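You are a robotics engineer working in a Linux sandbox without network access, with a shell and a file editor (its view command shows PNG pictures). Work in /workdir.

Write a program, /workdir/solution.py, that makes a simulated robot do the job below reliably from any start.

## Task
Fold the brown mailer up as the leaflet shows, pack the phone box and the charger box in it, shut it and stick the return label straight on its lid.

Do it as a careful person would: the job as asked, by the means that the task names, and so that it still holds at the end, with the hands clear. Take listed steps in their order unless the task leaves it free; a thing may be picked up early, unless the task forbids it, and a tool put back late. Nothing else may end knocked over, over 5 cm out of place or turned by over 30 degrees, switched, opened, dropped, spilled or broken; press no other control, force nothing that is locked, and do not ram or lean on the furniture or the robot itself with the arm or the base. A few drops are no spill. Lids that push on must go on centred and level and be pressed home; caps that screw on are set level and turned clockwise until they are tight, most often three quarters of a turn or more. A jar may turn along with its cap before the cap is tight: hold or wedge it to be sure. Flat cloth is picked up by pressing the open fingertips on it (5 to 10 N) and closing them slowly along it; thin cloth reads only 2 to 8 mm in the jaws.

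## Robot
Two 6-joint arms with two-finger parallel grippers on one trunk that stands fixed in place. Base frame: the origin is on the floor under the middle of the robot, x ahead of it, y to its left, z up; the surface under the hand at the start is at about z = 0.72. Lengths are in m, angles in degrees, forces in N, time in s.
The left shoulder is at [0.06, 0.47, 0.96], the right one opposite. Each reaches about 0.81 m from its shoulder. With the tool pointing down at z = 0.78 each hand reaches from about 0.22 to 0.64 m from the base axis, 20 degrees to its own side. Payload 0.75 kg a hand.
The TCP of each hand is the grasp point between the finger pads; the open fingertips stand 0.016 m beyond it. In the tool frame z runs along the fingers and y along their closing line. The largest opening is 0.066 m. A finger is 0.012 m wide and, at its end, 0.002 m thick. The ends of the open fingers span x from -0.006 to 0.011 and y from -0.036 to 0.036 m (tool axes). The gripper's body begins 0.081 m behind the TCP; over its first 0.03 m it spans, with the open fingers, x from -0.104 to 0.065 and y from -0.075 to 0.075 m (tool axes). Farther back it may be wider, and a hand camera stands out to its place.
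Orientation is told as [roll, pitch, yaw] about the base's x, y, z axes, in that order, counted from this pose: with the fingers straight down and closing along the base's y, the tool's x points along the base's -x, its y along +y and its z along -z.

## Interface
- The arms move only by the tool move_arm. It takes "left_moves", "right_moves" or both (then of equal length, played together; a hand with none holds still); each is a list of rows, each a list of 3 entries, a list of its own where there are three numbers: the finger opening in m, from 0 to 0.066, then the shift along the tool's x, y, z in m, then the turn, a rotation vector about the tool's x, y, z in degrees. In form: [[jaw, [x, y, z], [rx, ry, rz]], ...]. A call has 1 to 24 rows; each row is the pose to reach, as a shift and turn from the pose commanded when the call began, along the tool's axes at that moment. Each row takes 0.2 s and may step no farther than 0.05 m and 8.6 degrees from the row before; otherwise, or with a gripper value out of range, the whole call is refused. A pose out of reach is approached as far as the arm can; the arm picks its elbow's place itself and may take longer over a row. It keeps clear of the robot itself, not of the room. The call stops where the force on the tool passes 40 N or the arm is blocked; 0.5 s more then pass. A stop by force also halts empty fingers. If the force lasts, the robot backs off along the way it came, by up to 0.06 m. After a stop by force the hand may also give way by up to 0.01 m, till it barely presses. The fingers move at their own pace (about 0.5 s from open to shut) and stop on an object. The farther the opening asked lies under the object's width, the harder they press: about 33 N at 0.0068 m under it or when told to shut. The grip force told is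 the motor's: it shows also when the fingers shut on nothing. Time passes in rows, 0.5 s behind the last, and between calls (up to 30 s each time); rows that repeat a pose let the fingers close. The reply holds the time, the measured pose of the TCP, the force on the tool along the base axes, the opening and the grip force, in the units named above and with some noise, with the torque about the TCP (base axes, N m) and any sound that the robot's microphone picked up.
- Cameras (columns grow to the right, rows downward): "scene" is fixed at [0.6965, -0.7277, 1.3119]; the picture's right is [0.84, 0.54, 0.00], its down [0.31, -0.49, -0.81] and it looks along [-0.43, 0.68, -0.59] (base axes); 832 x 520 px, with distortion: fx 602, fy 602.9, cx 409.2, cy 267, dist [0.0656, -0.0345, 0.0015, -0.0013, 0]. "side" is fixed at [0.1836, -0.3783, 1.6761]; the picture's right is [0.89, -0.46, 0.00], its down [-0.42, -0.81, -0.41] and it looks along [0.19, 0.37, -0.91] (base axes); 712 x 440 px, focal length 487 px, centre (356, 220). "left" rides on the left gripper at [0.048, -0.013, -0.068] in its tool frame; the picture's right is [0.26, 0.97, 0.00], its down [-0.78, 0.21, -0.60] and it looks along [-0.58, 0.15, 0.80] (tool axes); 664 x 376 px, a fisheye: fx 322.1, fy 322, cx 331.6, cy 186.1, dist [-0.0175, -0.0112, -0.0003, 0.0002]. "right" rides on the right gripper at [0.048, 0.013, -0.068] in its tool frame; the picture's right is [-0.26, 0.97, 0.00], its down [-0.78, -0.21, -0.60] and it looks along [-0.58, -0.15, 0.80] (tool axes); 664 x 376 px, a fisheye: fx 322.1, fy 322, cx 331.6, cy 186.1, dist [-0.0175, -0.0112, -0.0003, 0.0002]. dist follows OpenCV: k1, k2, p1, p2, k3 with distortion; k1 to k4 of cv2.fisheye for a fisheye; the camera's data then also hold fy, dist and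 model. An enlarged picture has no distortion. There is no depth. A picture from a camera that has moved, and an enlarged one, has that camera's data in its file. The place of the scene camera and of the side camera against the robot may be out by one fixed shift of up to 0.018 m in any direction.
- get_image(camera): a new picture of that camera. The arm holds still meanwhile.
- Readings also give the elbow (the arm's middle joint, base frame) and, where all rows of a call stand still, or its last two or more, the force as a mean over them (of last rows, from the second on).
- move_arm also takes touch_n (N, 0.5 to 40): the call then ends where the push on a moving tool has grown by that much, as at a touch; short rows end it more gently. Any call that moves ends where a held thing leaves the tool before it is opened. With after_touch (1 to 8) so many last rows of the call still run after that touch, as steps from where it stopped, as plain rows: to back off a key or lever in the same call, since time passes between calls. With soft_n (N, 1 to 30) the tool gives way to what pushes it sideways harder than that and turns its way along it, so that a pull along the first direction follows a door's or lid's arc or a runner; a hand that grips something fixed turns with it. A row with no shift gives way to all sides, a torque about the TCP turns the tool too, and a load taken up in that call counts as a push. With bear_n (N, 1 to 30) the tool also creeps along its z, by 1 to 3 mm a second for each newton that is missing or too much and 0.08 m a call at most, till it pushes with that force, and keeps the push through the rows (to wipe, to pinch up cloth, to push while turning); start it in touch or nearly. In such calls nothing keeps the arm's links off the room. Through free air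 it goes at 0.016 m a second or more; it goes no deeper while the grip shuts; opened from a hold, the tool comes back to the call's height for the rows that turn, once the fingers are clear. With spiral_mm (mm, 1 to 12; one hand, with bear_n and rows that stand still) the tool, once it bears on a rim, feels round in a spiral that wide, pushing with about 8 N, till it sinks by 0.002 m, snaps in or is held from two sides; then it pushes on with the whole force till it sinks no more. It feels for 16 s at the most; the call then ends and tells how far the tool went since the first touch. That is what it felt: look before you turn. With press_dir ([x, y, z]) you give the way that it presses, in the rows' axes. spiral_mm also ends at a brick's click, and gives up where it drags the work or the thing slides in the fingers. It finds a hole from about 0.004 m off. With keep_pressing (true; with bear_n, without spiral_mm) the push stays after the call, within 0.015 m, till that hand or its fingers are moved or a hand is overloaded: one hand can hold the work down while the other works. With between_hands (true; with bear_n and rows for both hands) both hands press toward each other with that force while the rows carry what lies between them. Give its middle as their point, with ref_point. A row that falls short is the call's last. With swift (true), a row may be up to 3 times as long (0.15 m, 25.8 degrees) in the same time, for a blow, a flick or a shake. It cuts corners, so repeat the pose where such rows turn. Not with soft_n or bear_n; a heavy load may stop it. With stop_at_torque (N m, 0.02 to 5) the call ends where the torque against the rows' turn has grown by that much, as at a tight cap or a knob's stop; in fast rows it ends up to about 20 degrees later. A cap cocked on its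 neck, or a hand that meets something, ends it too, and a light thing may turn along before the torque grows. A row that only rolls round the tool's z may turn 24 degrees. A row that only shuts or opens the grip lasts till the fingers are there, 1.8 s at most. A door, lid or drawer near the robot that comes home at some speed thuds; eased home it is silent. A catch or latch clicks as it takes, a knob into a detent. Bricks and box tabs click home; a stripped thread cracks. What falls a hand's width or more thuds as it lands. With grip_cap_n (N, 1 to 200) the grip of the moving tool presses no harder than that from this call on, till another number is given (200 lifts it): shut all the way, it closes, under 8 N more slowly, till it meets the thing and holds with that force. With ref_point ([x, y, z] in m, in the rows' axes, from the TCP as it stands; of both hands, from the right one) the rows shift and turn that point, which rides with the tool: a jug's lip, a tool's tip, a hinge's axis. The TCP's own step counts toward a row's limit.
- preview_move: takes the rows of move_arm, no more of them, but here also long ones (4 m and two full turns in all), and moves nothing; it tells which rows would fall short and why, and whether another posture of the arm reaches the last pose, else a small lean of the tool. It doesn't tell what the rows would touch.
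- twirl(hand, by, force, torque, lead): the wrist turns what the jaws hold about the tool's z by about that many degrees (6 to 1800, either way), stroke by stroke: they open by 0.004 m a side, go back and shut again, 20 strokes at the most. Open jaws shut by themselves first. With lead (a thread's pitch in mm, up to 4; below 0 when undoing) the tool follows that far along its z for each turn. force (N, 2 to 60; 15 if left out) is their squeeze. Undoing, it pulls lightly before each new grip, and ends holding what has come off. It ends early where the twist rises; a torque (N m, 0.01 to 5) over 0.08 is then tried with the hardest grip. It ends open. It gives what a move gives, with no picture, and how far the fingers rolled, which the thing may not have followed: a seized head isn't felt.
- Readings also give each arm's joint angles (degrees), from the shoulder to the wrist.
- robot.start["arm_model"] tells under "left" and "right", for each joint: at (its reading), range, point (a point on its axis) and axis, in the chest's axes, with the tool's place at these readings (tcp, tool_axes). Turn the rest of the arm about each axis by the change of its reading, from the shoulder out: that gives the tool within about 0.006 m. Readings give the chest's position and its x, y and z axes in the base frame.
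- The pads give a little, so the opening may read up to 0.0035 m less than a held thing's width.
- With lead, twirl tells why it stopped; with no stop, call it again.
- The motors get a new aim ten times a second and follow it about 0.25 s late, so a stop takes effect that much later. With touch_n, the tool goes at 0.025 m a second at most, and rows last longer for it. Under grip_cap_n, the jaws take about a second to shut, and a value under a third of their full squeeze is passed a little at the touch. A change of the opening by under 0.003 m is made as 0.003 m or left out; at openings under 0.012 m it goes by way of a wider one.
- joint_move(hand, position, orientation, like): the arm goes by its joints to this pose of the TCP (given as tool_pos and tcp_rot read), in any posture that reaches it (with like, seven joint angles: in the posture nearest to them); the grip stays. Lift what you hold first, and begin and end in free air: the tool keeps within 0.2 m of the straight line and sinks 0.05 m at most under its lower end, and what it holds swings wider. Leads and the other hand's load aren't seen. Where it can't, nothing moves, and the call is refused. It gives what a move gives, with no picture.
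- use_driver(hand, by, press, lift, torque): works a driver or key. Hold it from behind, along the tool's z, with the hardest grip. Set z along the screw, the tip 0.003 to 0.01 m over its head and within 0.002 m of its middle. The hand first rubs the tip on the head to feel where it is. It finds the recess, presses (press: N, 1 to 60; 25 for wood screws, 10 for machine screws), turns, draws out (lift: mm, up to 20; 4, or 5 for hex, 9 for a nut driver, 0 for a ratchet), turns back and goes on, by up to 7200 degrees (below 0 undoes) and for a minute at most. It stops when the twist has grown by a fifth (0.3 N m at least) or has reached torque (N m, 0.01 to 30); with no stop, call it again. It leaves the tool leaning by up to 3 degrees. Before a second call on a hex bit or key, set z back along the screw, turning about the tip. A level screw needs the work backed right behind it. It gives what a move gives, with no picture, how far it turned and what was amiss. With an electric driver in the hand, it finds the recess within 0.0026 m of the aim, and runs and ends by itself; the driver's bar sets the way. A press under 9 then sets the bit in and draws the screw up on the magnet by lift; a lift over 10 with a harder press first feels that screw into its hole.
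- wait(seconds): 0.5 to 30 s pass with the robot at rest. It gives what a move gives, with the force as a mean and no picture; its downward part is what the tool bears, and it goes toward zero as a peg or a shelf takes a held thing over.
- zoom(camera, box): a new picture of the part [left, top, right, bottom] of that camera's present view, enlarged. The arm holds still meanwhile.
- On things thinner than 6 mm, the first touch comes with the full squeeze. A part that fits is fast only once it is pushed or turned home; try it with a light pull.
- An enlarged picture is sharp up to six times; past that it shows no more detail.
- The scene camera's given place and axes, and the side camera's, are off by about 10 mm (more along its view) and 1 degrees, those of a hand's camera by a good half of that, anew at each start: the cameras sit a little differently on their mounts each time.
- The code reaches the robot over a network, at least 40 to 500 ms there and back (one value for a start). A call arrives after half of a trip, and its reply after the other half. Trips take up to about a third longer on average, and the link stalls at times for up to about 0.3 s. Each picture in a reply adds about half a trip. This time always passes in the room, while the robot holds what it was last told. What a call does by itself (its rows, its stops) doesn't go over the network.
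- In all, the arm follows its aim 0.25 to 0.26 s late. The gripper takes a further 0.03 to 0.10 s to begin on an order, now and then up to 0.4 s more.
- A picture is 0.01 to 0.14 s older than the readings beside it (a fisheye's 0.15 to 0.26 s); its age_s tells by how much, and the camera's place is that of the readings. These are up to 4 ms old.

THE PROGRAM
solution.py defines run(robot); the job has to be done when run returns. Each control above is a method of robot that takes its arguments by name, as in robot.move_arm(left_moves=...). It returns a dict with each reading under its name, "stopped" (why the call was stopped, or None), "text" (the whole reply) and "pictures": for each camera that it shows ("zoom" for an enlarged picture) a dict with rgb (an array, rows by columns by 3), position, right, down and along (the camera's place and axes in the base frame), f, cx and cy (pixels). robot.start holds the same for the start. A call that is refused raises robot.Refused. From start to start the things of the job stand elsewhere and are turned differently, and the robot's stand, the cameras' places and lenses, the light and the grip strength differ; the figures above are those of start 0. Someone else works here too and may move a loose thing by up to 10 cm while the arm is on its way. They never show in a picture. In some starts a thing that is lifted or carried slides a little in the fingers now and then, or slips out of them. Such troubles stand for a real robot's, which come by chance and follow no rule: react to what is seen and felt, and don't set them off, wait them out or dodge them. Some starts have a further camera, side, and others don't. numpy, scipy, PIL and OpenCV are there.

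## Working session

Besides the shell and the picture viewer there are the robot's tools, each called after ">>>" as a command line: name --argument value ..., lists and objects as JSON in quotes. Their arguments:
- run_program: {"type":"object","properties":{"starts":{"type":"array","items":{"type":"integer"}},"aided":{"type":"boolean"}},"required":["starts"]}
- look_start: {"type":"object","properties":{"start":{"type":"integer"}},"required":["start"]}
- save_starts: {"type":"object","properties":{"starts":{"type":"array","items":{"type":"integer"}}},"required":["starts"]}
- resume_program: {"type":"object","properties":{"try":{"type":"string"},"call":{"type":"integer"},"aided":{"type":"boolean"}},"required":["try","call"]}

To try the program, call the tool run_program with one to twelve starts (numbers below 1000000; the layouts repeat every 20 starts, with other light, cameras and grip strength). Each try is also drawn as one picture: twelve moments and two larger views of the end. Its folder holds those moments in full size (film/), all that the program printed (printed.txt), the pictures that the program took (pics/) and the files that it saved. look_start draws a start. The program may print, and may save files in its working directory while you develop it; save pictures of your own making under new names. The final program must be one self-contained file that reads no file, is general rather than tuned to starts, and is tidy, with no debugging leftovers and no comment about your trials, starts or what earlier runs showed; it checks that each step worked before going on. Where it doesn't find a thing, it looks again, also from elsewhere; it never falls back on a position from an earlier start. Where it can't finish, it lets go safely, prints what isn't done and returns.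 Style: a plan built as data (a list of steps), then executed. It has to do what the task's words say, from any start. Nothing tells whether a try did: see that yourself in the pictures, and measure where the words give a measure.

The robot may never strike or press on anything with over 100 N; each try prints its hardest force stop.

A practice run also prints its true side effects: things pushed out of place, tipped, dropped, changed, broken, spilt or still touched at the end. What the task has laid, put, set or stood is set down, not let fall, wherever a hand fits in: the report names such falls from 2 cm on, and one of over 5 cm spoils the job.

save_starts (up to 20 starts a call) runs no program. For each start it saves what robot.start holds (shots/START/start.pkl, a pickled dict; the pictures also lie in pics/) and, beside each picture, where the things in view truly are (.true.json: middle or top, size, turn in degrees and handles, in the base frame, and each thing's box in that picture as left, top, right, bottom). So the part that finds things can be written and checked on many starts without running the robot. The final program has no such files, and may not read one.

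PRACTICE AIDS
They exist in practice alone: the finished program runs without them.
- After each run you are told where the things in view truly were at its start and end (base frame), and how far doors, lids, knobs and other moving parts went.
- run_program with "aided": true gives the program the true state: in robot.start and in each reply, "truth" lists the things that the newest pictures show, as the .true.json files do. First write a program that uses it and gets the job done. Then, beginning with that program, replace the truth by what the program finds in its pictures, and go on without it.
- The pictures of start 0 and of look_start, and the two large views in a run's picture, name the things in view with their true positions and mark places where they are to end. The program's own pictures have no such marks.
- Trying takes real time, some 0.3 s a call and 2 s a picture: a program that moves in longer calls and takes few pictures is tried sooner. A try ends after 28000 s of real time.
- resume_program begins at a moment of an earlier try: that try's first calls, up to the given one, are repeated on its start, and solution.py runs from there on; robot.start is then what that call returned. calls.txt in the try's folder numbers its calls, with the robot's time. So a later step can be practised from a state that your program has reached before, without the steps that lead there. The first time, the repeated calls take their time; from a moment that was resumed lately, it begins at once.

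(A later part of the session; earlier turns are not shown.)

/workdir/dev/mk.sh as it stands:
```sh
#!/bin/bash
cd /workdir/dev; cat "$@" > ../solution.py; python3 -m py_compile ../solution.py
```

View /workdir/pics/t.png

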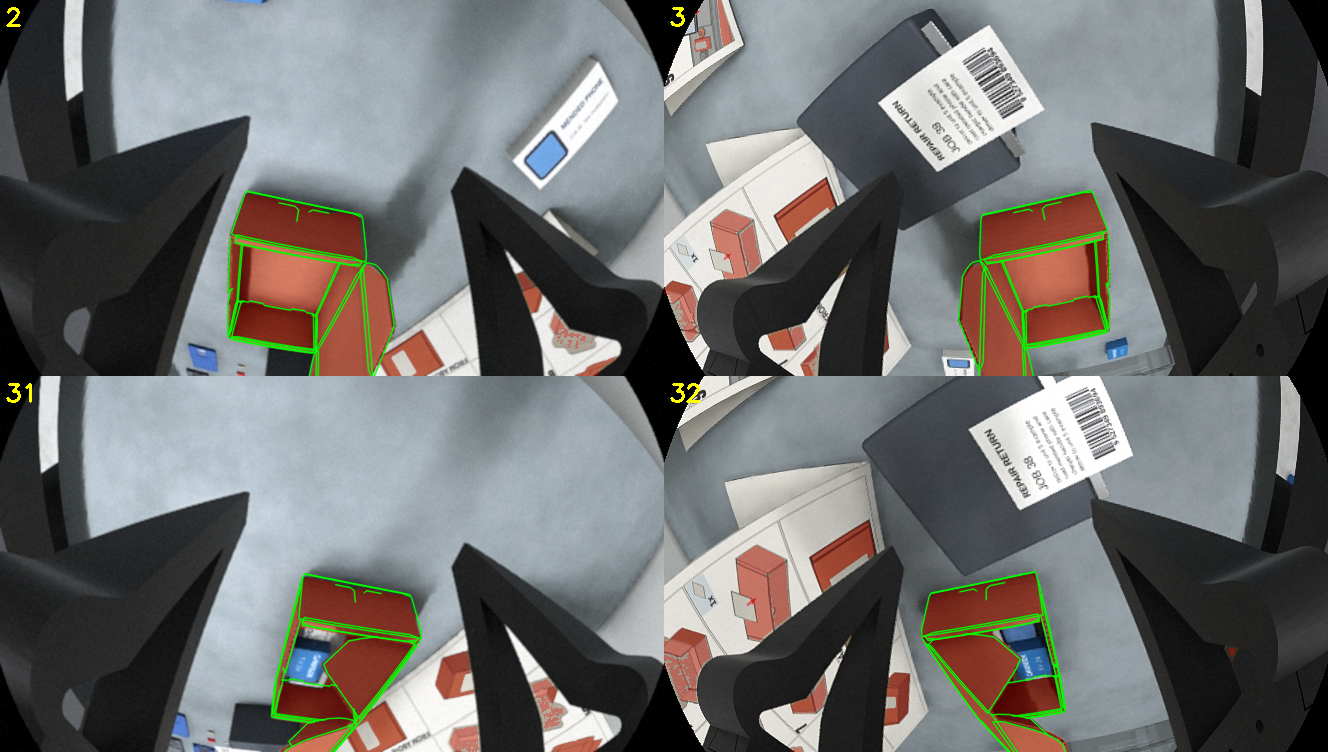

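```bash
cd /workdir; ls; ls src dev; wc -l src/*.py; cat src/mk.sh
```

```text
__pycache__
dev
geo.py
pics
poses.json
rect.py
runs
shots
solution.py
src
start0
tab.py
top.py
trace.txt
dev:
a1.py
a2.py
a3.py
a4.py
a5.py
a6.py
a7.py
a8.py
base.py
cal6.pkl
calib.py
calls.py
chk.py
d_vision_old.py
dry.py
e1.py
e2.py
e3.py
e4.py
e5.py
e6.py
e7.py
e8.py
e9.py
ed.py
exp.py
fake.py
fk.sh
fr.py
h_job_old.py
lay.py
ld.py
mk.sh
mkset.py
ml.py
model.py
outl.py
ov.py
p1.py
p2.py
p3.py
p4.py
p5.py
paths.py
q1.py
q2.py
set
sheet.py
src_076
steps.py
util.py
v1.py
v2.py
v2.sh
v3.py
v4.py
v5.py
v6.py
x_hold.py
z_aided_old.py

src:
a_math.py
b_arms.py
c_model.py
d_vision.py
e_calib.py
f_strokes.py
g_room.py
h_job.py
mk.sh
z_aided.py
   191 src/a_math.py
   315 src/b_arms.py
    62 src/c_model.py
   325 src/d_vision.py
    37 src/e_calib.py
   415 src/f_strokes.py
   206 src/g_room.py
   404 src/h_job.py
   123 src/z_aided.py
  2078 total
#!/bin/bash
# usage: mk.sh "N0=0;RESUME=None;LAST=99;TRIES=2" [extra files]
cd /workdir/src; cfg="$1"; shift; (cat a_math.py b_arms.py c_model.py d_vision.py e_calib.py f_strokes.py g_room.py h_job.py; echo "N0=0;RESUME=None;LAST=99;TRIES=2;$cfg"; cat z_aided.py "$@") > ../solution.py; python3 -m py_compile ../solution.py
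```

```bash
cd /workdir/src; cat a_math.py b_arms.py
```

```text
"""Fold the brown mailer, pack both boxes in it, shut it and stick the return label on.

The job is a list of steps (PLAN). A step is carried out by strokes, which are lists of hand
moves in the mailer's frame, and is checked with the hand cameras before the next one begins.
Lengths are in metres in the base frame and in millimetres in the mailer's frame, where u runs
from the front wall to the lid, v to the left and z up.
"""
import re
from collections import namedtuple
from itertools import product

import cv2
import numpy as np
from scipy.optimize import least_squares
from scipy.spatial import cKDTree

TABLE = 0.72
SIDES = {'left': 1, 'right': -1}
UP = np.array([0., 0., 1.])
DOWN = np.diag([-1., 1., -1.])              # the tool pointing down, closing along y
TIP = np.array([0.0025, 0., 0.016])         # the fingertips in the tool frame
norm, rad, deg = np.linalg.norm, np.radians, np.degrees


class Trouble(Exception):
    """Something went wrong that another attempt may mend."""


# ---------------------------------------------------------------- geometry

def unit(v):
    return np.asarray(v, float) / norm(v)


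def rot(vector):
    return cv2.Rodrigues(np.asarray(vector, float))[0]


def rotvec(R):
    w = np.array([R[2, 1] - R[1, 2], R[0, 2] - R[2, 0], R[1, 0] - R[0, 1]]) / 2
    s, c = norm(w), (np.trace(R) - 1) / 2
    if s < 1e-6 and c < 0:
        return cv2.Rodrigues(np.ascontiguousarray(R))[0].ravel()
    return w * (np.arctan2(s, c) / s if s > 1e-9 else 1)


def rx(a):
    c, s = np.cos(a), np.sin(a)
    return np.array([[1, 0, 0], [0, c, -s], [0, s, c]])


def ry(a):
    c, s = np.cos(a), np.sin(a)
    return np.array([[c, 0, s], [0, 1, 0], [-s, 0, c]])


def rz(a):
    c, s = np.cos(a), np.sin(a)
    return np.array([[c, -s, 0], [s, c, 0], [0, 0, 1]])


def pose(p, R=np.eye(3)):
    T = np.eye(4)
    T[:3, :3], T[:3, 3] = R, p
    return T


def inv(T):
    return pose(-T[:3, :3].T @ T[:3, 3], T[:3, :3].T)


def apply(T, points):
    return np.asarray(points) @ T[:3, :3].T + T[:3, 3]


def twist(x):
    return pose(x[:3], rot(x[3:6]))


def blend(A, B, t):
    turn = rotvec(A[:3, :3].T @ B[:3, :3])
    return pose(A[:3, 3] + t * (B[:3, 3] - A[:3, 3]), A[:3, :3] @ rot(t * turn))


def apart(A, B):
    """Distance and angle (degrees) between two poses."""
    return norm(A[:3, 3] - B[:3, 3]), deg(norm(rotvec(A[:3, :3].T @ B[:3, :3])))


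def planar(x, y, yaw, z=TABLE):
    return pose([x, y, z], rz(yaw))


def xy_yaw(T):
    return np.array([T[0, 3], T[1, 3], np.arctan2(T[1, 0] - T[0, 1], T[0, 0] + T[1, 1])])


def at_tip(p, R, offset=TIP):
    """The tool pose that puts the fingertips at p."""
    return pose(np.asarray(p) - R @ offset, R)


def lean(u=0, v=0, spin=0):
    """A hand leaning toward +v, then toward +u. At spin 0 it closes along v, camera toward -u."""
    return ry(rad(u)) @ rx(-rad(v)) @ rz(rad(spin)) @ DOWN


def tool(wrist, closing):
    """A hand whose wrist lies in one direction and whose fingers close along the other."""
    z = -unit(wrist)
    y = unit(closing - z * (z @ closing))
    return np.c_[np.cross(y, z), y, z]


# ---------------------------------------------------------------- arm kinematics

LIMITS = rad([[-175, 175], [-104, 70], [2, 178], [-175, 175], [-105, 126], [-175, 175]])
UPPER_ARM, FOREARM, WRIST = np.array([0.0596, 0, 0.3]), 0.3, 0.1997
STIFFNESS = np.array([60., 245., 220., 12., 37., 12.])      # N m per radian
FRICTION = rad([0.25, 0.67, 0.45, 0.15, 0.12, 0.3])         # how far each joint trails its aim


def shoulder(side):
    return np.array([0.06, 0.47 * side, 0.96])


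def links(side, q):
    """The tool pose, and a point and the axis of each joint."""
    S, R1 = shoulder(side), rz(-side * q[0])
    R2 = R1 @ ry(q[1])
    R3 = R2 @ ry(q[2])
    R4 = R3 @ rz(-side * q[3])
    R = R4 @ ry(q[4]) @ rz(-side * q[5])
    elbow = S + R2 @ UPPER_ARM
    wrist = elbow + R3[:, 2] * FOREARM
    axes = [-side * UP, R1[:, 1], R1[:, 1], -side * R3[:, 2], R4[:, 1], -side * R[:, 2]]
    points = [S, S, elbow, wrist, wrist, wrist]
    return pose(wrist + R[:, 2] * WRIST, R), np.array(points), np.array(axes)


def fk(side, q):
    return links(side, q)[0]


def jacobian(side, q, offset):
    T, points, axes = links(side, q)
    return np.cross(axes, apply(T, offset) - points).T


def gravity(side, q):
    """The torque of the arm's weight on each joint."""
    T, P, A = links(side, q)
    centres = np.array([(P[1] + P[2]) / 2, (P[2] + P[4]) / 2, apply(T, [0, 0, -0.11])])
    mass = np.array([[1, 1, 1]] * 2 + [[0, 1, 1]] + [[0, 0, 1]] * 3) * [0.8, 0.9, 0.9]
    arm = centres[None] - P[:, None]
    return -9.81 * (mass * (arm[..., 1] * A[:, :1] - arm[..., 0] * A[:, 1:2])).sum(1)


def sag(side, q):
    return rad([0, 0.14, 0.14, 0, 0.1, 0]) * gravity(side, q)


def postures(side, T):
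    """Joint angles for a pose, with the wrist bent the usual way and flipped."""
    d = T[:3, 3] - T[:3, 2] * WRIST - shoulder(side)
    azimuth, upper = np.arctan2(d[1], d[0]), norm(UPPER_ARM)
    crook = np.arctan2(UPPER_ARM[0], UPPER_ARM[2])
    bend = np.arccos(np.clip((d @ d - upper ** 2 - FOREARM ** 2) / (2 * upper * FOREARM), -1, 1))
    lift = (np.arctan2(np.hypot(d[0], d[1]), d[2]) - crook
            - np.arctan2(FOREARM * np.sin(bend), upper + FOREARM * np.cos(bend)))
    M = (rz(azimuth) @ ry(lift + bend + crook)).T @ T[:3, :3]
    return [np.array([-side * azimuth, lift, bend + crook,
                      -side * np.arctan2(s * M[1, 2], s * M[0, 2]),
                      s * np.arccos(np.clip(M[2, 2], -1, 1)),
                      -side * np.arctan2(s * M[2, 1], -s * M[2, 0])]) for s in (1, -1)]


def ik(side, T, near):
    """The joint angles for a pose that lie nearest to the given ones."""
    both = postures(side, T)
    for q in both:
        q[[3, 5]] += 2 * np.pi * np.round((near - q)[[3, 5]] / (2 * np.pi))
    return min(both, key=lambda q: norm(q - near))


def leeway(q):
    """Degrees left before a joint's limit, the stretched elbow or the straight wrist."""
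    gaps = deg(np.minimum(q - LIMITS[:, 0], LIMITS[:, 1] - q)) + [0, 0, 0, 7, 0, 5]
    return min(gaps.min(), deg(q[2]) - 22, deg(abs(q[4])) - 5)


# ---------------------------------------------------------------- cameras

def camera_pose(camera):
    u, _, v = np.linalg.svd(np.array([camera['right'], camera['down'], camera['along']]).T)
    return pose(camera['position'], u @ v)


def project(camera, T, points):
    """Pixels of base-frame points, with the camera at pose T."""
    d, k = (np.asarray(points) - T[:3, 3]) @ T[:3, :3], camera.get('dist')
    if camera.get('model') == 'fisheye':
        r = np.hypot(d[..., 0], d[..., 1]) + 1e-12
        t = np.minimum(np.arctan2(r, d[..., 2]), 1.6)
        gain = t * np.polyval([*k[3::-1], 1], t * t) / r
        x, y = d[..., 0] * gain, d[..., 1] * gain
    else:
        x, y = (d[..., i] / np.maximum(d[..., 2], 1e-4) for i in (0, 1))
        if k is not None:
            r2 = np.minimum(x * x + y * y, 1.5)
            gain = np.polyval([k[4], k[1], k[0], 1], r2)
            x, y = (x * gain + 2 * k[2] * x * y + k[3] * (r2 + 2 * x * x),
                    y * gain + k[2] * (r2 + 2 * y * y) + 2 * k[3] * x * y)
    return np.stack([x * camera['f'] + camera['cx'], y * camera.get('fy', camera['f']) + camera['cy']], -1)


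def sample(image, pixels):
    x, y = (np.float32(pixels[..., i]) for i in (0, 1))
    return cv2.remap(image, x, y, cv2.INTER_LINEAR, borderMode=cv2.BORDER_REPLICATE)


# ---------------------------------------------------------------- driving the arms

Aim = namedtuple('Aim', 'pose jaw push')
Row = namedtuple('Row', 'command aim q')


class Arm:
    """One arm: its readings, its calibration and what it was last told."""

    def __init__(self, name):
        self.name, self.side = name, SIDES[name]
        self.calibration = np.zeros(21)     # camera mount, joint offsets, give under weight, shoulder mount
        self.trailing, self.trim, self.rise, self.contact = np.zeros(6), np.zeros(6), 0, TIP
        self.read = self.q = self.width = self.grip = self.row = None

    def update(self, reply):
        roll, pitch, yaw = rad(reply[self.name + '_tcp_rot'])
        self.read = pose(reply[self.name + '_tool_pos'], rz(yaw) @ ry(pitch) @ rx(roll) @ DOWN)
        self.q = rad(reply[self.name + '_joint angles'])[[0, 1, 3, 4, 5, 6]]
        self.width, self.grip = reply[self.name + '_gripper_width'], reply[self.name + '_grasp_force']

    def error(self, q, calibration=None):
        """What takes a pose as read to the true pose."""
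        c = self.calibration if calibration is None else calibration
        offsets, mount = c[6:12].copy(), pose(shoulder(self.side))
        offsets[[1, 2, 4]] += c[12:15] * gravity(self.side, q)[[1, 2, 4]]
        return mount @ twist(c[15:]) @ inv(mount) @ fk(self.side, q + offsets) @ inv(fk(self.side, q))

    def pose(self):
        return self.error(self.q) @ self.read

    def miss(self):
        """From the fingertips to where they are meant to be."""
        return apply(self.row.aim.pose, self.contact) - apply(self.pose(), self.contact)

    def relax(self):
        self.trim, self.rise = np.zeros(6), 0

    def nudge(self):
        """Lean each joint's command a little harder against its friction, toward the aim."""
        miss = self.row.q - ik(self.side, self.read, self.q)
        miss = np.clip(miss, -0.015, 0.015) * (np.abs(miss) > rad(0.06))
        trailing = np.where(miss * self.trailing < 0, 0.5 * np.sign(miss), self.trailing) + 0.9 * miss / FRICTION
        self.trailing = np.clip(trailing, -1, 1)
        self.trim = self.trim + (trailing - self.trailing) * FRICTION

    def stay(self, jaw):
        """Take the present pose as the commanded one."""
        self.row = Row(self.read, Aim(self.pose(), jaw, np.zeros(3)), self.q)

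    def solve(self, T, near):
        """Joint angles for a true pose. At a limit of the wrist, the fingertips still get there."""
        q = ik(self.side, T, near)
        for _ in range(2):
            target = inv(self.error(q)) @ T
            q = ik(self.side, target, q)
        allowed = np.clip(q, LIMITS[:, 0] + 0.02, LIMITS[:, 1] - 0.02)
        if np.abs(allowed - q)[3:].max() > rad(15) or q[1] > LIMITS[1, 1] + rad(6) or q[2] < rad(12):
            raise Trouble(f'a pose is out of the {self.name} arm\'s reach')
        if (allowed != q)[3:].any():
            q[3:] = allowed[3:]
            for _ in range(3):
                miss = apply(target, self.contact) - apply(fk(self.side, q), self.contact)
                q[:3] += np.linalg.solve(jacobian(self.side, q, self.contact)[:, :3], miss)
        return q

    def plan(self, aim, before):
        """The row for an aim, allowing for the joints' sag, friction and give."""
        q = self.solve(aim.pose, before)
        self.trailing = np.clip(self.trailing + (q - before) / rad(0.15), -1, 1)
        give = jacobian(self.side, q, self.contact).T @ aim.push / STIFFNESS
        return Row(fk(self.side, q - sag(self.side, q) + FRICTION * self.trailing + self.trim + give), aim, q)


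def between(a, b, t):
    return Aim(blend(a.pose, b.pose, t), a.jaw + t * (b.jaw - a.jaw), a.push + t * (b.push - a.push))


class Driver:
    """Moves the arms through true poses."""

    def __init__(self, robot):
        self.robot, self.clicks = robot, 0
        self.arms = {side: Arm(name) for name, side in SIDES.items()}
        self.take(robot.wait(seconds=0.5))
        for arm in self.arms.values():
            arm.stay(arm.width)

    def take(self, reply):
        for arm in self.arms.values():
            arm.update(reply)
        self.clicks += str(reply.get('heard')).count('click')
        return reply

    def move(self, ways, step=30, turn=7, hold=0, **options):
        """Lead each arm through its list of aims, by at most step mm and turn degrees a row."""
        rows = {arm: [arm.row] for arm in ways}
        for aims in zip(*ways.values()):
            legs = [(arm, rows[arm][-1].aim, aim) for arm, aim in zip(ways, aims)]
            count = int(np.ceil(max(max(*np.divide(apart(a.pose, b.pose), (step / 1e3, turn)),
                                        norm(b.push - a.push) / 4, 1) for _, a, b in legs) - 1e-6))
            for arm, a, b in legs:
                for t in np.arange(1, count + 1) / count:
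                    rows[arm].append(arm.plan(between(a, b, t), rows[arm][-1].q))
        queue = list(zip(*rows.values()))[1:]
        queue += queue[-1:] * hold
        for _ in range(12):
            queue = self.send(list(ways), queue, options)
            if not queue:
                return
        raise Trouble('an arm is kept from its way')

    def send(self, arms, queue, options):
        """Play one call's worth of rows and return those that are left."""
        i, last = 0, [arm.row for arm in arms]
        while i < min(len(queue), 24):
            if any(max(np.divide(apart(a.command, b.command), (0.049, 8.4))) > 1 for a, b in zip(last, queue[i])):
                queue.insert(i, [b._replace(command=blend(a.command, b.command, 0.5)) for a, b in zip(last, queue[i])])
            else:
                i, last = i + 1, queue[i]
        moves = {}
        for k, arm in enumerate(arms):
            steps = [(rows[k].aim.jaw, inv(arm.row.command) @ rows[k].command) for rows in queue[:i]]
            moves[arm.name + '_moves'] = [[float(np.clip(jaw, 0, 0.066)), T[:3, 3].tolist(),
                                           deg(rotvec(T[:3, :3])).tolist()] for jaw, T in steps]
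        reply = self.take(self.robot.move_arm(**moves, **options))
        stopped = str(reply['stopped'] or '')
        short = re.findall(r'(\w+) hand out of reach.*?row (\d+).*?short by ([\d.]+)', reply['text'])
        i = min(map(int, [i, *re.findall(r'row (\d+)', stopped)[:1], *(row for _, row, _ in short)]))
        for arm, row in zip(arms, queue[i - 1]):
            arm.row = row
            for _, _, distance in (entry for entry in short if entry[0] == arm.name):
                arm.stay(row.aim.jaw)
                if float(distance) > 0.03:
                    raise Trouble(f'the {arm.name} arm falls short')
        if not stopped:
            return queue[i:]
        pressing = [(arm, arm.row) for arm in self.arms.values() if arm not in arms and arm.row.aim.push.any()]
        self.halt(stopped)
        for arm, row in pressing:
            self.send([arm], [[row]], {})
        return queue[i - 1:]

    def halt(self, reason):
        """After a stop both arms stand where they are. Only a grip that slid off is harmless."""
        for arm in self.arms.values():
            arm.stay(arm.row.aim.jaw)
        if 'held thing' not in reason:
            raise Trouble(reason)

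    @staticmethod
    def attempt(action, *arguments, **options):
        """Tell whether an action ran to its end."""
        try:
            action(*arguments, **options)
        except Trouble:
            return False
        return True

    def settle(self, arms):
        """Trim the commands until the fingertips are where they are meant to be."""
        for _ in range(6):
            off = [arm for arm in arms if norm(arm.miss()) > 0.0012]
            if not off:
                return
            for arm in off:
                arm.nudge()
            self.move({arm: [arm.row.aim] for arm in off}, hold=1)

    def swing(self, arm, aim, flip=False):
        """Go to an aim by the joints, with the wrist bent the usual way or flipped."""
        arm.relax()
        if abs(aim.jaw - arm.row.aim.jaw) > 0.002:
            self.move({arm: [arm.row.aim._replace(jaw=aim.jaw)]})
        if self.by_joints(arm, aim, flip):
            return
        aside = pose([0, 0.08 * arm.side, 0.07])
        self.move({arm: [arm.row.aim._replace(pose=aside @ arm.row.aim.pose)]})
        if not self.by_joints(arm, aim._replace(pose=aside @ aim.pose), flip):
            raise Trouble(f'the {arm.name} arm finds no way to a pose')
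        self.move({arm: [aim]})

    def by_joints(self, arm, aim, flip):
        row = arm.plan(aim, postures(arm.side, aim.pose)[flip])
        trailing, M = np.sign(row.q - arm.q), row.command[:3, :3] @ DOWN
        angles = [np.arctan2(M[2, 1], M[2, 2]), -np.arcsin(M[2, 0]), np.arctan2(M[1, 0], M[0, 0])]
        try:
            reply = self.take(self.robot.joint_move(
                hand=arm.name, position=row.command[:3, 3].tolist(), orientation=deg(angles).tolist(),
                like=np.insert(deg(row.q), 2, 0).tolist()))
        except self.robot.Refused:
            return False
        arm.row, arm.trailing = row, trailing
        if reply['stopped']:
            self.halt(reply['stopped'])
        return not reply['stopped']

    def wait(self, seconds):
        self.take(self.robot.wait(seconds=seconds))

    def photos(self, *arms):
        """Views of these hands' cameras, once the arms have come to rest."""
        self.wait(0.6)
        return [View(self.robot.get_image(camera=arm.name)['pictures'][arm.name], arm) for arm in arms]

    # The verbs of a stroke.

    def perform(self, stroke, side, frame, goal=None):
        """Play a stroke in a frame. A tow takes that frame to the goal."""
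        for who, verb, ways, options in stroke:
            arms = [self.arms[w * side] for w in who]
            if verb == 'tow':
                self.tow(arms, frame, goal, **options)
                frame = goal
            else:
                getattr(self, 'do_' + verb)(arms, frame, *ways, **options)

    @staticmethod
    def aim(arm, frame, way):
        arm.contact = way.offset(arm.side)
        push = frame[:3, :3] @ np.multiply(way.push, (1, arm.side, 1))
        return Aim(pose(arm.rise * UP) @ frame @ way.pose(arm.side), way.grip / 1e3, push)

    def tow(self, arms, start, goal, squeeze=0, down=0, **options):
        """Carry the hands along with a frame while they press toward each other and downward."""
        ways, rest = {}, {}
        for arm, other in zip(arms, arms[::-1]):
            aim = arm.row.aim
            gap = (apply(other.row.aim.pose, TIP) - apply(aim.pose, TIP)) * (1, 1, 0)
            push = aim.push + squeeze * gap / (norm(gap) + 1e-9) - down * UP
            shifts = [blend(start, goal, t / 6) @ inv(start) for t in range(7)]
            ways[arm] = [Aim(D @ aim.pose, aim.jaw, D[:3, :3] @ push) for D in shifts]
            rest[arm] = [ways[arm][-1]._replace(push=aim.push)]
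        self.move(ways, hold=1, **options)
        self.move(rest, hold=1)

    def do_go(self, arms, frame, *ways, **options):
        self.move({arm: [self.aim(arm, frame, way) for way in ways] for arm in arms}, **options)

    def do_turn(self, arms, frame, way, flip):
        for arm in arms:
            self.swing(arm, self.aim(arm, frame, way), flip)

    def do_settle(self, arms, _):
        self.settle(arms)

    def do_relax(self, arms, _):
        for arm in arms:
            arm.relax()

    def do_ground(self, arms, _):
        """Count heights from the surface that the fingertips now bear on, and undo their drift along it."""
        for arm in arms:
            miss = np.clip(arm.miss(), -0.004, 0.004)
            arm.rise = np.clip(arm.rise - miss[2], -0.004, 0.004)
            arm.trim[:3] += np.linalg.solve(jacobian(arm.side, arm.q, arm.contact)[:, :3], miss * (0.7, 0.7, 0))

    def do_dwell(self, _, __, seconds):
        self.wait(seconds)

    def do_feel(self, arms, _, least, most):
        for arm in arms:
            if not least <= arm.width * 1e3 <= most:
                raise Trouble(f'the {arm.name} hand does not hold what it should')

    def do_arrive(self, arms, _, within):
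        for arm in arms:
            if norm(arm.miss()) * 1e3 > within:
                raise Trouble(f'something is in the {arm.name} hand\'s way')

    def do_rock(self, arms, frame, *ways, width):
        """Work a wall between the fingers until it is no thicker than width."""
        for _ in range(3):
            if arms[0].width * 1e3 > width:
                for way in ways:
                    self.do_go(arms, frame, way, turn=3, hold=2)

    def do_pinch(self, arms, frame, first, *ways):
        self.do_go(arms, frame, first.but(grip=first.jaw - 5, push=first.push), hold=3, grip_cap_n=7)
        extra = np.clip(arms[0].width * 1e3 - first.jaw, -5, 5)
        ways = [way.but(jaw=way.jaw + extra, grip=way.jaw + extra - 5, push=way.push) for way in ways]
        self.do_go(arms, frame, *ways, turn=8, hold=1)
        self.do_go(arms, frame, ways[-1].but((0, 0, 2)), hold=1)
```

```bash
cd /workdir/src; cat c_model.py d_vision.py e_calib.py
```

```text
# ---------------------------------------------------------------- the mailer

CARD = 2.8
Panel = namedtuple('Panel', 'parent hinge axis outline')


def cut_blank():
    """The panels of the flat blank, each after its parent."""
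    def whole(half):
        return half + [(u, -v) for u, v in half[::-1]]

    notch = [(-104.2, 1), (-105.5, 5.5), (-109.2, 9.3), (-114.7, 11.2)]
    tuck = [(225.1, 82.5), (255.5, 82.5), (264.2, 80.9), (271.3, 76), (276.1, 69.1), (277.9, 61)]
    ear = [(59.6, 94.9), (112.9, 94.9), (111, 121.9), (97.1, 146.5), (63.7, 146.5), (59.6, 142.7)]
    wing = [(117.8, 87.2), (218.6, 87.2), (200.7, 136.7), (164.2, 136.7), (153, 130.4),
            (138.5, 120.4), (128.1, 110.5), (122, 102.3), (118.6, 94.6)]
    outer = [(56.5, 98.2), (57.8, 104), (57.8, 157.3)]
    top = [(53.6, 157.3), (53.4, 164.1)]
    inner = [(53.4, 164.1), (50.5, 220.2), (41, 220.2), (38.2, 222.9), (20.7, 222.9), (18.2, 220.2)]
    outer, top, inner = (p + [(-u, v) for u, v in p[::-1]] for p in (outer, top, inner))
    panels = {'base': (None, (0, 0), (0, 0), whole([(-56.5, 98.2), (56.5, 98.2)])),
              'front': ('base', (-56.5, 0), (0, 1), whole(notch + [(-114.7, 94.9), (-56.5, 94.9)])),
              'back': ('base', (56.5, 0), (0, -1), whole([(56.5, 94.9), (115.3, 94.9)])),
              'lid': ('back', (115.3, 0), (0, -1), whole([(115.3, 87.2), (225.1, 87.2)])),
              'tuck': ('lid', (225.1, 0), (0, -1), whole(tuck))}
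    for tag, side in (('L', 1), ('R', -1)):
        for name, parent, hinge, outline in (
                ('front_ear', 'front', 94.9, [(-u, v) for u, v in ear]),
                ('back_ear', 'back', 94.9, ear), ('wing', 'lid', 87.2, wing),
                ('outer', 'base', 98.2, outer), ('top', 'outer' + tag, 157.3, top),
                ('inner', 'top' + tag, 164.1, inner)):
            panels[name + tag] = (parent, (0, side * hinge), (side, 0), np.multiply(outline, (1, side)))
    return {name: Panel(parent, np.r_[hinge, 0.], np.r_[axis, 0.], np.array(outline, float))
            for name, (parent, hinge, axis, outline) in panels.items()}


PANELS = cut_blank()
SLOTS = [np.array([(17.6, 89.2), (41.4, 89.2), (41.4, 93.7), (17.6, 93.7)]) * (a, b)
         for a in (1, -1) for b in (1, -1)]


def fold(angles):
    """For each panel, the pose that takes the flat blank's mid-plane to the mailer's frame."""
    frames = {'base': pose([0, 0, CARD / 2])}
    for name, panel in PANELS.items():
        if panel.parent:
            R = rot(panel.axis * rad(angles.get(name, 0.)))
            frames[name] = frames[panel.parent] @ pose(panel.hinge - R @ panel.hinge, R)
    return frames


def along(outline, step, phase=0.5):
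    """Points along a closed outline, and the outward normal at each."""
    points, normals = [], []
    turning = np.sign(cv2.contourArea(np.float32(outline), oriented=True))
    for a, b in zip(outline, np.roll(outline, -1, 0)):
        count = max(1, round(norm(b - a) / step))
        points += [a + (b - a) * (i + phase) / count for i in range(count)]
        normals += [turning * unit(b - a)[::-1] * (1, -1)] * count
    return tuple(np.c_[p, np.zeros(len(p))] for p in (points, normals))


# ---------------------------------------------------------------- seeing

FIELD = np.array([(0.05, 0.8), (-0.6, 0.6)])        # the ranges of x and y in which things are sought


class View:
    """A picture, the joint angles of the arm that took it, and what its pixels tell."""

    def __init__(self, camera, arm=None):
        self.camera, self.arm, self.q = camera, arm, arm and arm.q
        self.as_read = camera_pose(camera)
        image = cv2.GaussianBlur(np.float32(camera['rgb']), (0, 0), 0.7)
        red, blue, grey = image[..., 0], image[..., 2], image.mean(2)
        warmth = (red - blue) / (red + blue + 10)
        lit = grey > 0.6 * np.percentile(grey, 80)
        self.warmth = warmth - np.percentile(warmth[lit], 30)
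        self.light = grey / np.percentile(grey[lit & (np.abs(self.warmth) < 0.02)], 60)
        dark = np.uint8((self.light < 0.42) & (cv2.blur(self.warmth, (3, 3)) < 0.18))
        dark = cv2.morphologyEx(dark, cv2.MORPH_OPEN, np.ones((7, 7), np.uint8))
        self.clear = np.float32(1 - cv2.dilate(dark, np.ones((5, 5), np.uint8)))    # neither a finger nor the feeder
        brown = np.clip((self.warmth - 0.13) / 0.06, -1, 1) * self.clear
        gaps = cv2.connectedComponents(np.uint8(brown <= 0))[1]
        self.brown = np.where(gaps == np.bincount(gaps[gaps > 0]).argmax(), brown, np.maximum(brown, 0))
        shade = np.log(grey + 12)
        slope = np.hypot(cv2.Sobel(shade, -1, 1, 0), cv2.Sobel(shade, -1, 0, 1)) / 8
        self.edge = (slope / (slope + 0.04) - 0.25) * self.clear

    def pose(self, calibration=None):
        if self.arm is None:
            return self.as_read
        c = self.arm.calibration if calibration is None else calibration
        return self.arm.error(self.q, c) @ self.as_read @ twist(c[:6])

    def cover(self, polygons):
        """The mask of polygons that are given in pixels."""
        mask = np.zeros(self.light.shape, np.uint8)
        for polygon in polygons:
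            cv2.fillPoly(mask, [fixed(polygon)], 1, shift=4)
        return mask

    def traced(self, *groups):
        """How well (weight, segments) groups of lines lie on edges. No pixel counts twice."""
        lines = np.zeros(self.light.shape, np.uint8)
        for weight, segments in groups:
            cv2.polylines(lines, list(fixed(segments)), False, 255 * weight, 1, cv2.LINE_AA, 4)
        return np.vdot(np.float32(lines), self.edge) / 255


def fixed(pixels):
    return np.int32(np.clip(pixels, -2000, 2000) * 16)


def climb(score, x, moves, rounds):
    """Maximise a score by trial moves, which are halved after each round."""
    best = score(x)
    for size in 0.5 ** np.arange(rounds):
        for _ in range(5):
            start = x
            for trial in moves * size:
                for step in (trial, -trial):
                    before = best
                    while (value := score(x + step)) > best:
                        best, x = value, x + step
                    if best > before:
                        break
            if x is start:
                break
            leap = x - start
            while (value := score(x + leap)) > best:
                best, x = value, x + leap
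    return x


class Outline:
    """The outlines of all panels in short segments, and how they look from a camera."""

    ORIGIN = np.array([130, 240])

    def __init__(self):
        self.owners = np.full((420, 480), -1, np.int8)      # the panel at each millimetre of the flat blank
        rings = []
        for k, panel in enumerate(PANELS.values()):
            cv2.fillPoly(self.owners, [np.int32((panel.outline + self.ORIGIN)[:, ::-1] * 16)], k, shift=4)
            rings.append(along(panel.outline, 8, 0))
        self.points, self.normals = (np.vstack(part) for part in zip(*rings))
        counts = [len(points) for points, _ in rings]
        self.panel, self.ends = np.repeat(np.arange(len(rings)), counts), np.cumsum(counts)
        self.next = np.arange(1, len(self.points) + 1)
        self.next[self.ends - 1] = self.ends - counts
        self.middles = (self.points + self.points[self.next]) / 2
        parents = np.array([list(PANELS).index(p.parent) if p.parent else -2 for p in PANELS.values()] + [-2])
        beyond = self.owner(self.middles + 1.5 * self.normals)
        self.crease = (parents[beyond] == self.panel) | (parents[self.panel] == beyond)

    def owner(self, points):
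        i, j = (np.clip(points[..., k] + self.ORIGIN[k] + 0.5, 0, self.owners.shape[k] - 1).astype(int) for k in (0, 1))
        return self.owners[i, j]

    def draw(self, camera, T, frames):
        """The pixels of the outlines, and which segments are in sight, from a camera at T on the mailer."""
        R, t = frames[:, :3, :3], frames[:, :3, 3]
        eyes = np.einsum('kji,kj->ki', R, T[:3, 3] * 1e3 - t)
        sight = eyes[self.panel] - self.points
        face = -np.sign(sight[:, 2] * (sight * self.normals).sum(1)) * CARD / 2
        points = np.einsum('nij,nj->ni', R[self.panel], self.points + face[:, None] * UP) + t[self.panel]
        middles = (points + points[self.next]) / 2
        local = (middles - t[:, None]) @ R
        behind = local[..., 2] * np.sign(eyes[:, 2:]) < -CARD * 0.6
        k, n = np.nonzero(behind)
        hits = local[k, n] + (eyes[k] - local[k, n]) * (local[k, n, 2] / (local[k, n, 2] - eyes[k, 2]))[:, None]
        seen = np.ones(len(points), bool)
        seen[n[self.owner(hits) == k]] = False
        return project(camera, T, points / 1e3), seen

    def match(self, view, T, frames):
        """How well the mailer covers the brown of a view and lies on its edges."""
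        pixels, seen = self.draw(view.camera, T, frames)
        mask = view.cover(np.split(pixels, self.ends[:-1]))
        segments = np.stack([pixels, pixels[self.next]], 1)
        edges = view.traced((0.5, segments[seen & self.crease]), (1, segments[seen & ~self.crease]))
        return cv2.mean(view.brown, mask)[0] * cv2.countNonZero(mask) + 5 * edges, mask


OUTLINE = Outline()
HINGES = list(PANELS)[1:]


class Tracker:
    """Fits the mailer's place and its loose hinges to some views.

    A state is x, y and yaw, followed by the angles of the loose hinges.
    """

    def __init__(self, views, box, angles, expected, loose):
        self.views, self.cameras, self.z = views, [view.pose() for view in views], box[2, 3]
        self.angles, self.loose = angles, loose
        self.before, self.hoped = (np.r_[xy_yaw(box), [state[name] for name in loose]]
                                   for state in (angles, {**angles, **expected}))
        self.moving = [k + 3 for k, name in enumerate(loose) if name in expected]
        self.pairs = [[3 + loose.index(PANELS[name].parent), 3 + k] for k, name in enumerate(loose)
                      if name in expected and PANELS[name].parent in expected]
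        self.stiffness = np.array([0, 0, 0] + [2 if name in expected else 6 for name in loose])

    def unpack(self, x):
        return planar(*x[:3], self.z), {**self.angles, **dict(zip(self.loose, x[3:]))}

    def matches(self, x):
        box, angles = self.unpack(x)
        frames = np.array(list(fold(angles).values()))
        return [OUTLINE.match(view, inv(box) @ T, frames) for view, T in zip(self.views, self.cameras)]

    def score(self, x):
        change = np.minimum(np.abs(x - self.before), np.abs(x - self.hoped))
        return sum(value for value, _ in self.matches(x)) - self.stiffness @ np.minimum(change, 25)

    def misfit(self, x):
        """The share of the card on which the views and the state disagree."""
        wrong = whole = 0
        for view, (_, mask) in zip(self.views, self.matches(x)):
            blobs = cv2.connectedComponents(np.uint8(view.brown > 0) | mask)[1]
            stray = np.isin(blobs, np.unique(blobs[mask > 0])) & (view.brown > 0) & (mask == 0)
            bare = (mask > 0) & (view.brown < 0) & (np.abs(view.warmth) < 0.025) & (view.light < 1.1)
            wrong += cv2.erode(np.uint8(stray | bare), np.ones((4, 4), np.uint8)).sum()
            whole += (mask * view.clear).sum()
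        return wrong / whole if whole > 3000 else 1

    def scan(self, x, indices, values):
        trials = np.tile(x, (len(values) + 1, 1))
        trials[1:, indices] = values
        return max(trials, key=self.score)

    def refine(self, x, slide, bend, rounds):
        axes = np.eye(len(x))
        bends = np.vstack([axes[3:], *(axes[a] - 2 * axes[b] for a, b in self.pairs)]) * bend
        slides = axes[:3] * [[0.001], [0.001], [rad(0.6)]] * slide
        return climb(self.score, x, np.vstack([slides, bends]) if bend else slides, rounds)

    def follow(self, shifts=((0, 0, 0),)):
        """The best state near the known place, or near that place shifted."""
        starts = [self.scan(x, [0, 1, 2], x[:3] + shifts) for x in np.unique([self.hoped, self.before], axis=0)]
        x = max((self.refine(x, 12, 0, 3) for x in starts), key=self.score)
        for pair in self.pairs:
            x = self.scan(x, pair, list(product(range(-5, 110, 15), repeat=2)))
        for k in self.moving:
            x = self.scan(x, k, range(-32, 112, 4))
        return self.refine(x, 2, 4, 3)

    def search(self, x):
        """The best state when any hinge may have moved and the mailer may lie far off."""
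        steps = np.arange(-0.15, 0.151, 0.03)
        x = max(x, self.follow(np.array(list(product(steps, steps, rad([-50, -25, 0, 25, 50]))))), key=self.score)
        for k in range(3, len(x)):
            x = self.scan(x, k, range(-30, 112, 6))
        return self.refine(x, 4, 8, 4)


def overhead(view, images, z, cell):
    """Images of a view, redrawn as from above at a height; NaN where the view shows nothing."""
    x, y = (np.arange(low, high, cell) for low, high in FIELD)
    pixels = project(view.camera, view.pose(), np.stack(np.broadcast_arrays(x[:, None], y, z), -1))
    inside = ((pixels > 1) & (pixels < np.array(view.light.shape[::-1]) - 2)).all(-1)
    return [np.where(inside, sample(image, pixels), np.nan) for image in images]


def find_blank(views):
    """The rough pose of the flat blank, and how much of it the views show."""
    cell, half = 0.004, 80
    brown = sum(np.nan_to_num(overhead(view, [view.brown], TABLE, cell)[0]) for view in views)
    brown = np.pad(np.float32(np.clip(brown, -1, 1)), half)
    found = []
    for yaw in rad(range(-90, 91, 3)):
        mask = np.zeros((2 * half + 1,) * 2, np.uint8)
        for panel in PANELS.values():
            cv2.fillPoly(mask, [fixed((panel.outline @ rz(yaw)[:2, :2].T / 1e3 / cell + half)[:, ::-1])], 1, shift=4)
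        pattern = np.float32(2. * mask - cv2.dilate(mask, np.ones((13, 13), np.uint8)))
        _, peak, _, (j, i) = cv2.minMaxLoc(cv2.matchTemplate(brown, pattern, cv2.TM_CCORR))
        found.append((peak / np.abs(pattern).sum(), *(FIELD[:, 0] + cell * np.array([i, j])), yaw))
    return planar(*max(found)[1:]), max(found)[0]


def free_edges():
    """Points and outward normals on the flat blank's rim and round its slots."""
    points, normals = (np.vstack(part) for part in zip(*(along(panel.outline, 4) for panel in PANELS.values())))
    free = np.all([OUTLINE.owner(points + gap * normals) < 0 for gap in (1.6, 3.5)], 0)
    holes, outward = (np.vstack(part) for part in zip(*(along(slot, 4) for slot in SLOTS)))
    return (np.r_[points[free], holes] + CARD * UP) / 1e3, np.r_[normals[free], -outward]


FREE_EDGES = free_edges()


def sight_blank(view, box):
    """The pose of a hand's camera on the flat blank, from the blank's edges; None if they do not fit."""
    image = np.float32(view.camera['rgb'])
    brown = cv2.GaussianBlur(image[..., 0] - image[..., 2], (0, 0), 0.8)
    (points, normals), start, x = FREE_EDGES, inv(box) @ view.pose(), np.zeros(6)

    def pixels(x, shift=0):
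        return project(view.camera, start @ twist(x), points + shift)

    def errors(x):
        return np.r_[((pixels(x) - edge) * out).sum(1)[good], x / np.repeat([0.02, 0.1], 3)]

    def across(channel, origin, steps):
        return sample(channel, origin[:, None] + np.multiply.outer(steps, out).swapaxes(0, 1))

    for radius in (40, 25, 15, 8, 5, 3, 3):
        here = pixels(x)
        out = (pixels(x, np.cross(normals, UP) / 1e3) - here)[:, ::-1] * (1, -1)
        out *= (np.sign(((pixels(x, normals / 1e3) - here) * out).sum(1)) / norm(out, axis=1))[:, None]
        steps = np.arange(-radius, radius + 0.1, 0.5)
        drop = across(brown, here, steps - 0.5) - across(brown, here, steps + 0.5)
        k = np.argmax((drop * (1 - 0.3 * np.abs(steps) / radius))[:, 1:-1], 1)
        a, b, c = (drop[np.arange(len(k)), k + i] for i in range(3))
        edge = here + out * (steps[k + 1] + 0.25 * np.clip((c - a) / np.maximum(2 * b - a - c, 1e-3), -1, 1))[:, None]
        light = across(view.light, edge, [-3, 2, 3, 4, 6])
        good = ((b > 5) & (light[:, 1:].max(1) > 0.55 * light[:, 0]) & (across(brown, edge, [-3])[:, 0] > 20)
                & ((edge > 4) & (edge < np.array(brown.shape[::-1]) - 5)).all(1))
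        if good.sum() < 10:
            return None
        x = least_squares(errors, x, loss='cauchy', f_scale=max(0.5, radius / 5), max_nfev=10,
                          x_scale=np.repeat([0.01, 0.05], 3)).x
    misses = np.abs(errors(x)[:-6])
    return start @ twist(x) if (misses < 1).sum() > 80 and np.median(misses) < 0.5 else None


def rectangle(length, width, middle=0):
    return np.array([(1, 1), (-1, 1), (-1, -1), (1, -1)]) * (length / 2, width / 2) + (middle, 0)


# A thing's top shows marks: rectangles (mm) that are lighter, darker or bluer than what is round them.
# The first one is sought first. A mark with a depth takes in the sides of the thing, too.
Mark = namedtuple('Mark', 'quality weight outline depth')
MARKS = {'phone': (Mark('blue', 0.4, rectangle(37, 37, -38), 0), Mark('light', 0.6, rectangle(132, 58), 0)),
         'charger': (Mark('blue', 1, rectangle(56, 40), 0.018),),
         'label': (Mark('light', 0.85, rectangle(80, 60), 0), Mark('dark', 0.15, rectangle(17, 44, -22.5), 0)),
         'stuck label': (Mark('pale', 1, rectangle(80, 60), 0),)}
SIZES = {'phone': (0.132, 0.058, 0.018), 'charger': (0.056, 0.04, 0.018), 'label': (0.08, 0.06, 0.075)}


def spot(view, name, z, middle, radius):
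    """Seek a thing's top at a height, within a radius of a point. Returns a likeness (up to 1) and its pose."""
    cell, eye, marks = 0.00125, view.pose()[:3, 3], MARKS[name]
    warmth, light, clear = overhead(view, [view.warmth, view.light, view.clear], z, cell)
    shade = np.log(np.maximum(light, 0.3)) / 0.07
    qualities = {'blue': np.clip(-warmth, 0, 0.2) / 0.025, 'pale': np.clip(-warmth, -0.2, 0) / 0.025,
                 'light': shade, 'dark': -shade}
    rims = [along(mark.outline, 9) for mark in marks]

    def at(image, xy):
        return sample(image, ((xy - FIELD[:, 0]) / cell)[..., ::-1])

    def likeness(places, yaw, gaps):
        total = 0
        for mark, rim in zip(marks, rims):
            points, normals = (part[:, :2] @ rz(yaw)[:2, :2].T / 1e3 for part in rim)
            points = places[:, None] + points
            toward = (eye[:2] - points) * mark.depth / (eye[2] - z + mark.depth)
            points += toward * ((toward * normals).sum(-1, keepdims=True) > 0)
            for gap in gaps:
                contrast = at(qualities[mark.quality], points - gap * normals) - at(qualities[mark.quality], points + gap * normals)
                contrast *= at(clear, points - (gap + 3) * normals)
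                total += mark.weight * np.nan_to_num(contrast / (np.abs(contrast) + 1)).mean(1) / len(gaps)
        return total

    steps = np.arange(-radius, radius, 0.005)
    seeds = np.stack(np.meshgrid(steps, steps), -1) + middle[:2]
    seeds = seeds[(at(warmth, seeds) < -0.08) if marks[0].quality == 'blue' else (at(warmth, seeds) < 0.1) & (at(light, seeds) > 0.55)]
    if not len(seeds):
        return 0, None
    found = []
    for yaw in rad(range(0, 360, 10)):
        places = seeds - rz(yaw)[:2, :2] @ marks[0].outline.mean(0) / 1e3
        values = likeness(places, yaw, (5,))
        found.append((values.max(), *places[values.argmax()], yaw))
    fits = [climb(lambda x: likeness(x[None, :2], x[2], (1.2, 3))[0], np.array(guess[1:]), np.diag([0.002, 0.002, 0.04]), 5)
            for guess in sorted(found)[-4:]]
    value, *place = max((likeness(x[None, :2], x[2], (3,))[0], *x) for x in fits)
    return value, planar(*place, z)


def best_spot(views, *arguments):
    return max((spot(view, *arguments) for view in views), key=lambda found: found[0])


# ---------------------------------------------------------------- calibration on the flat blank

EXPECTED_ERROR = np.r_[[0.006] * 3, [0.012] * 6, 0.02, 0.02, 0.04, [0.002] * 3, [0.0015] * 3, [0.002] * 3]
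# Fingertips, the azimuth that the hand points toward, its tilt and its roll.
SURVEY = (((0.34, 0.25, 0.89), -90, 0, 0), ((0.29, 0.05, 0.90), 0, 0, 0), ((0.33, 0.10, 0.85), -20, -12, -40),
          ((0.40, 0.13, 0.85), -70, 15, -70), ((0.33, 0.17, 0.85), -90, 0, 0), ((0.33, 0.08, 0.82), -90, 25, 25),
          ((0.32, 0.06, 0.83), -50, 30, 150), ((0.30, 0.06, 0.82), -30, 25, 20))


def survey_poses(side, y):
    for (x, out, z), azimuth, tilt, roll in SURVEY:
        R = rz(rad(azimuth * side)) @ ry(-rad(tilt)) @ DOWN @ rz(rad(roll * side))
        yield at_tip([x, out * side + y * (0.5 if y * side < 0 else 1), z], R)


def calibrate(arms, sightings, box):
    """Fit both arms' errors and the blank's pose to (view, camera pose on the blank) pairs.

    Returns the blank's pose and the miss (m) that is left for each view.
    """
    def unpack(x):
        return pose(box[:3, 3] + x[:3], rz(x[3]) @ box[:3, :3]), {1: x[4:25], -1: x[25:]}

    def misses(x):
        at, calibration = unpack(x)
        errors = [inv(at @ seen) @ view.pose(calibration[view.arm.side]) for view, seen in sightings]
        return np.array([np.r_[apply(E, UP / 10) - UP / 10, 0.15 * rotvec(E[:3, :3])] for E in errors])

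    scale = np.r_[[0.003] * 4, EXPECTED_ERROR, EXPECTED_ERROR]
    x = least_squares(lambda x: np.r_[misses(x).ravel() / 0.0004, x[2] / 0.003, x[4:] / scale[4:]],
                      np.zeros(len(scale)), loss='soft_l1', f_scale=2.5, x_scale=scale, max_nfev=15).x
    at, calibration = unpack(x)
    for side, arm in arms.items():
        arm.calibration = calibration[side]
    return at, np.abs(misses(x)).max(1)
```

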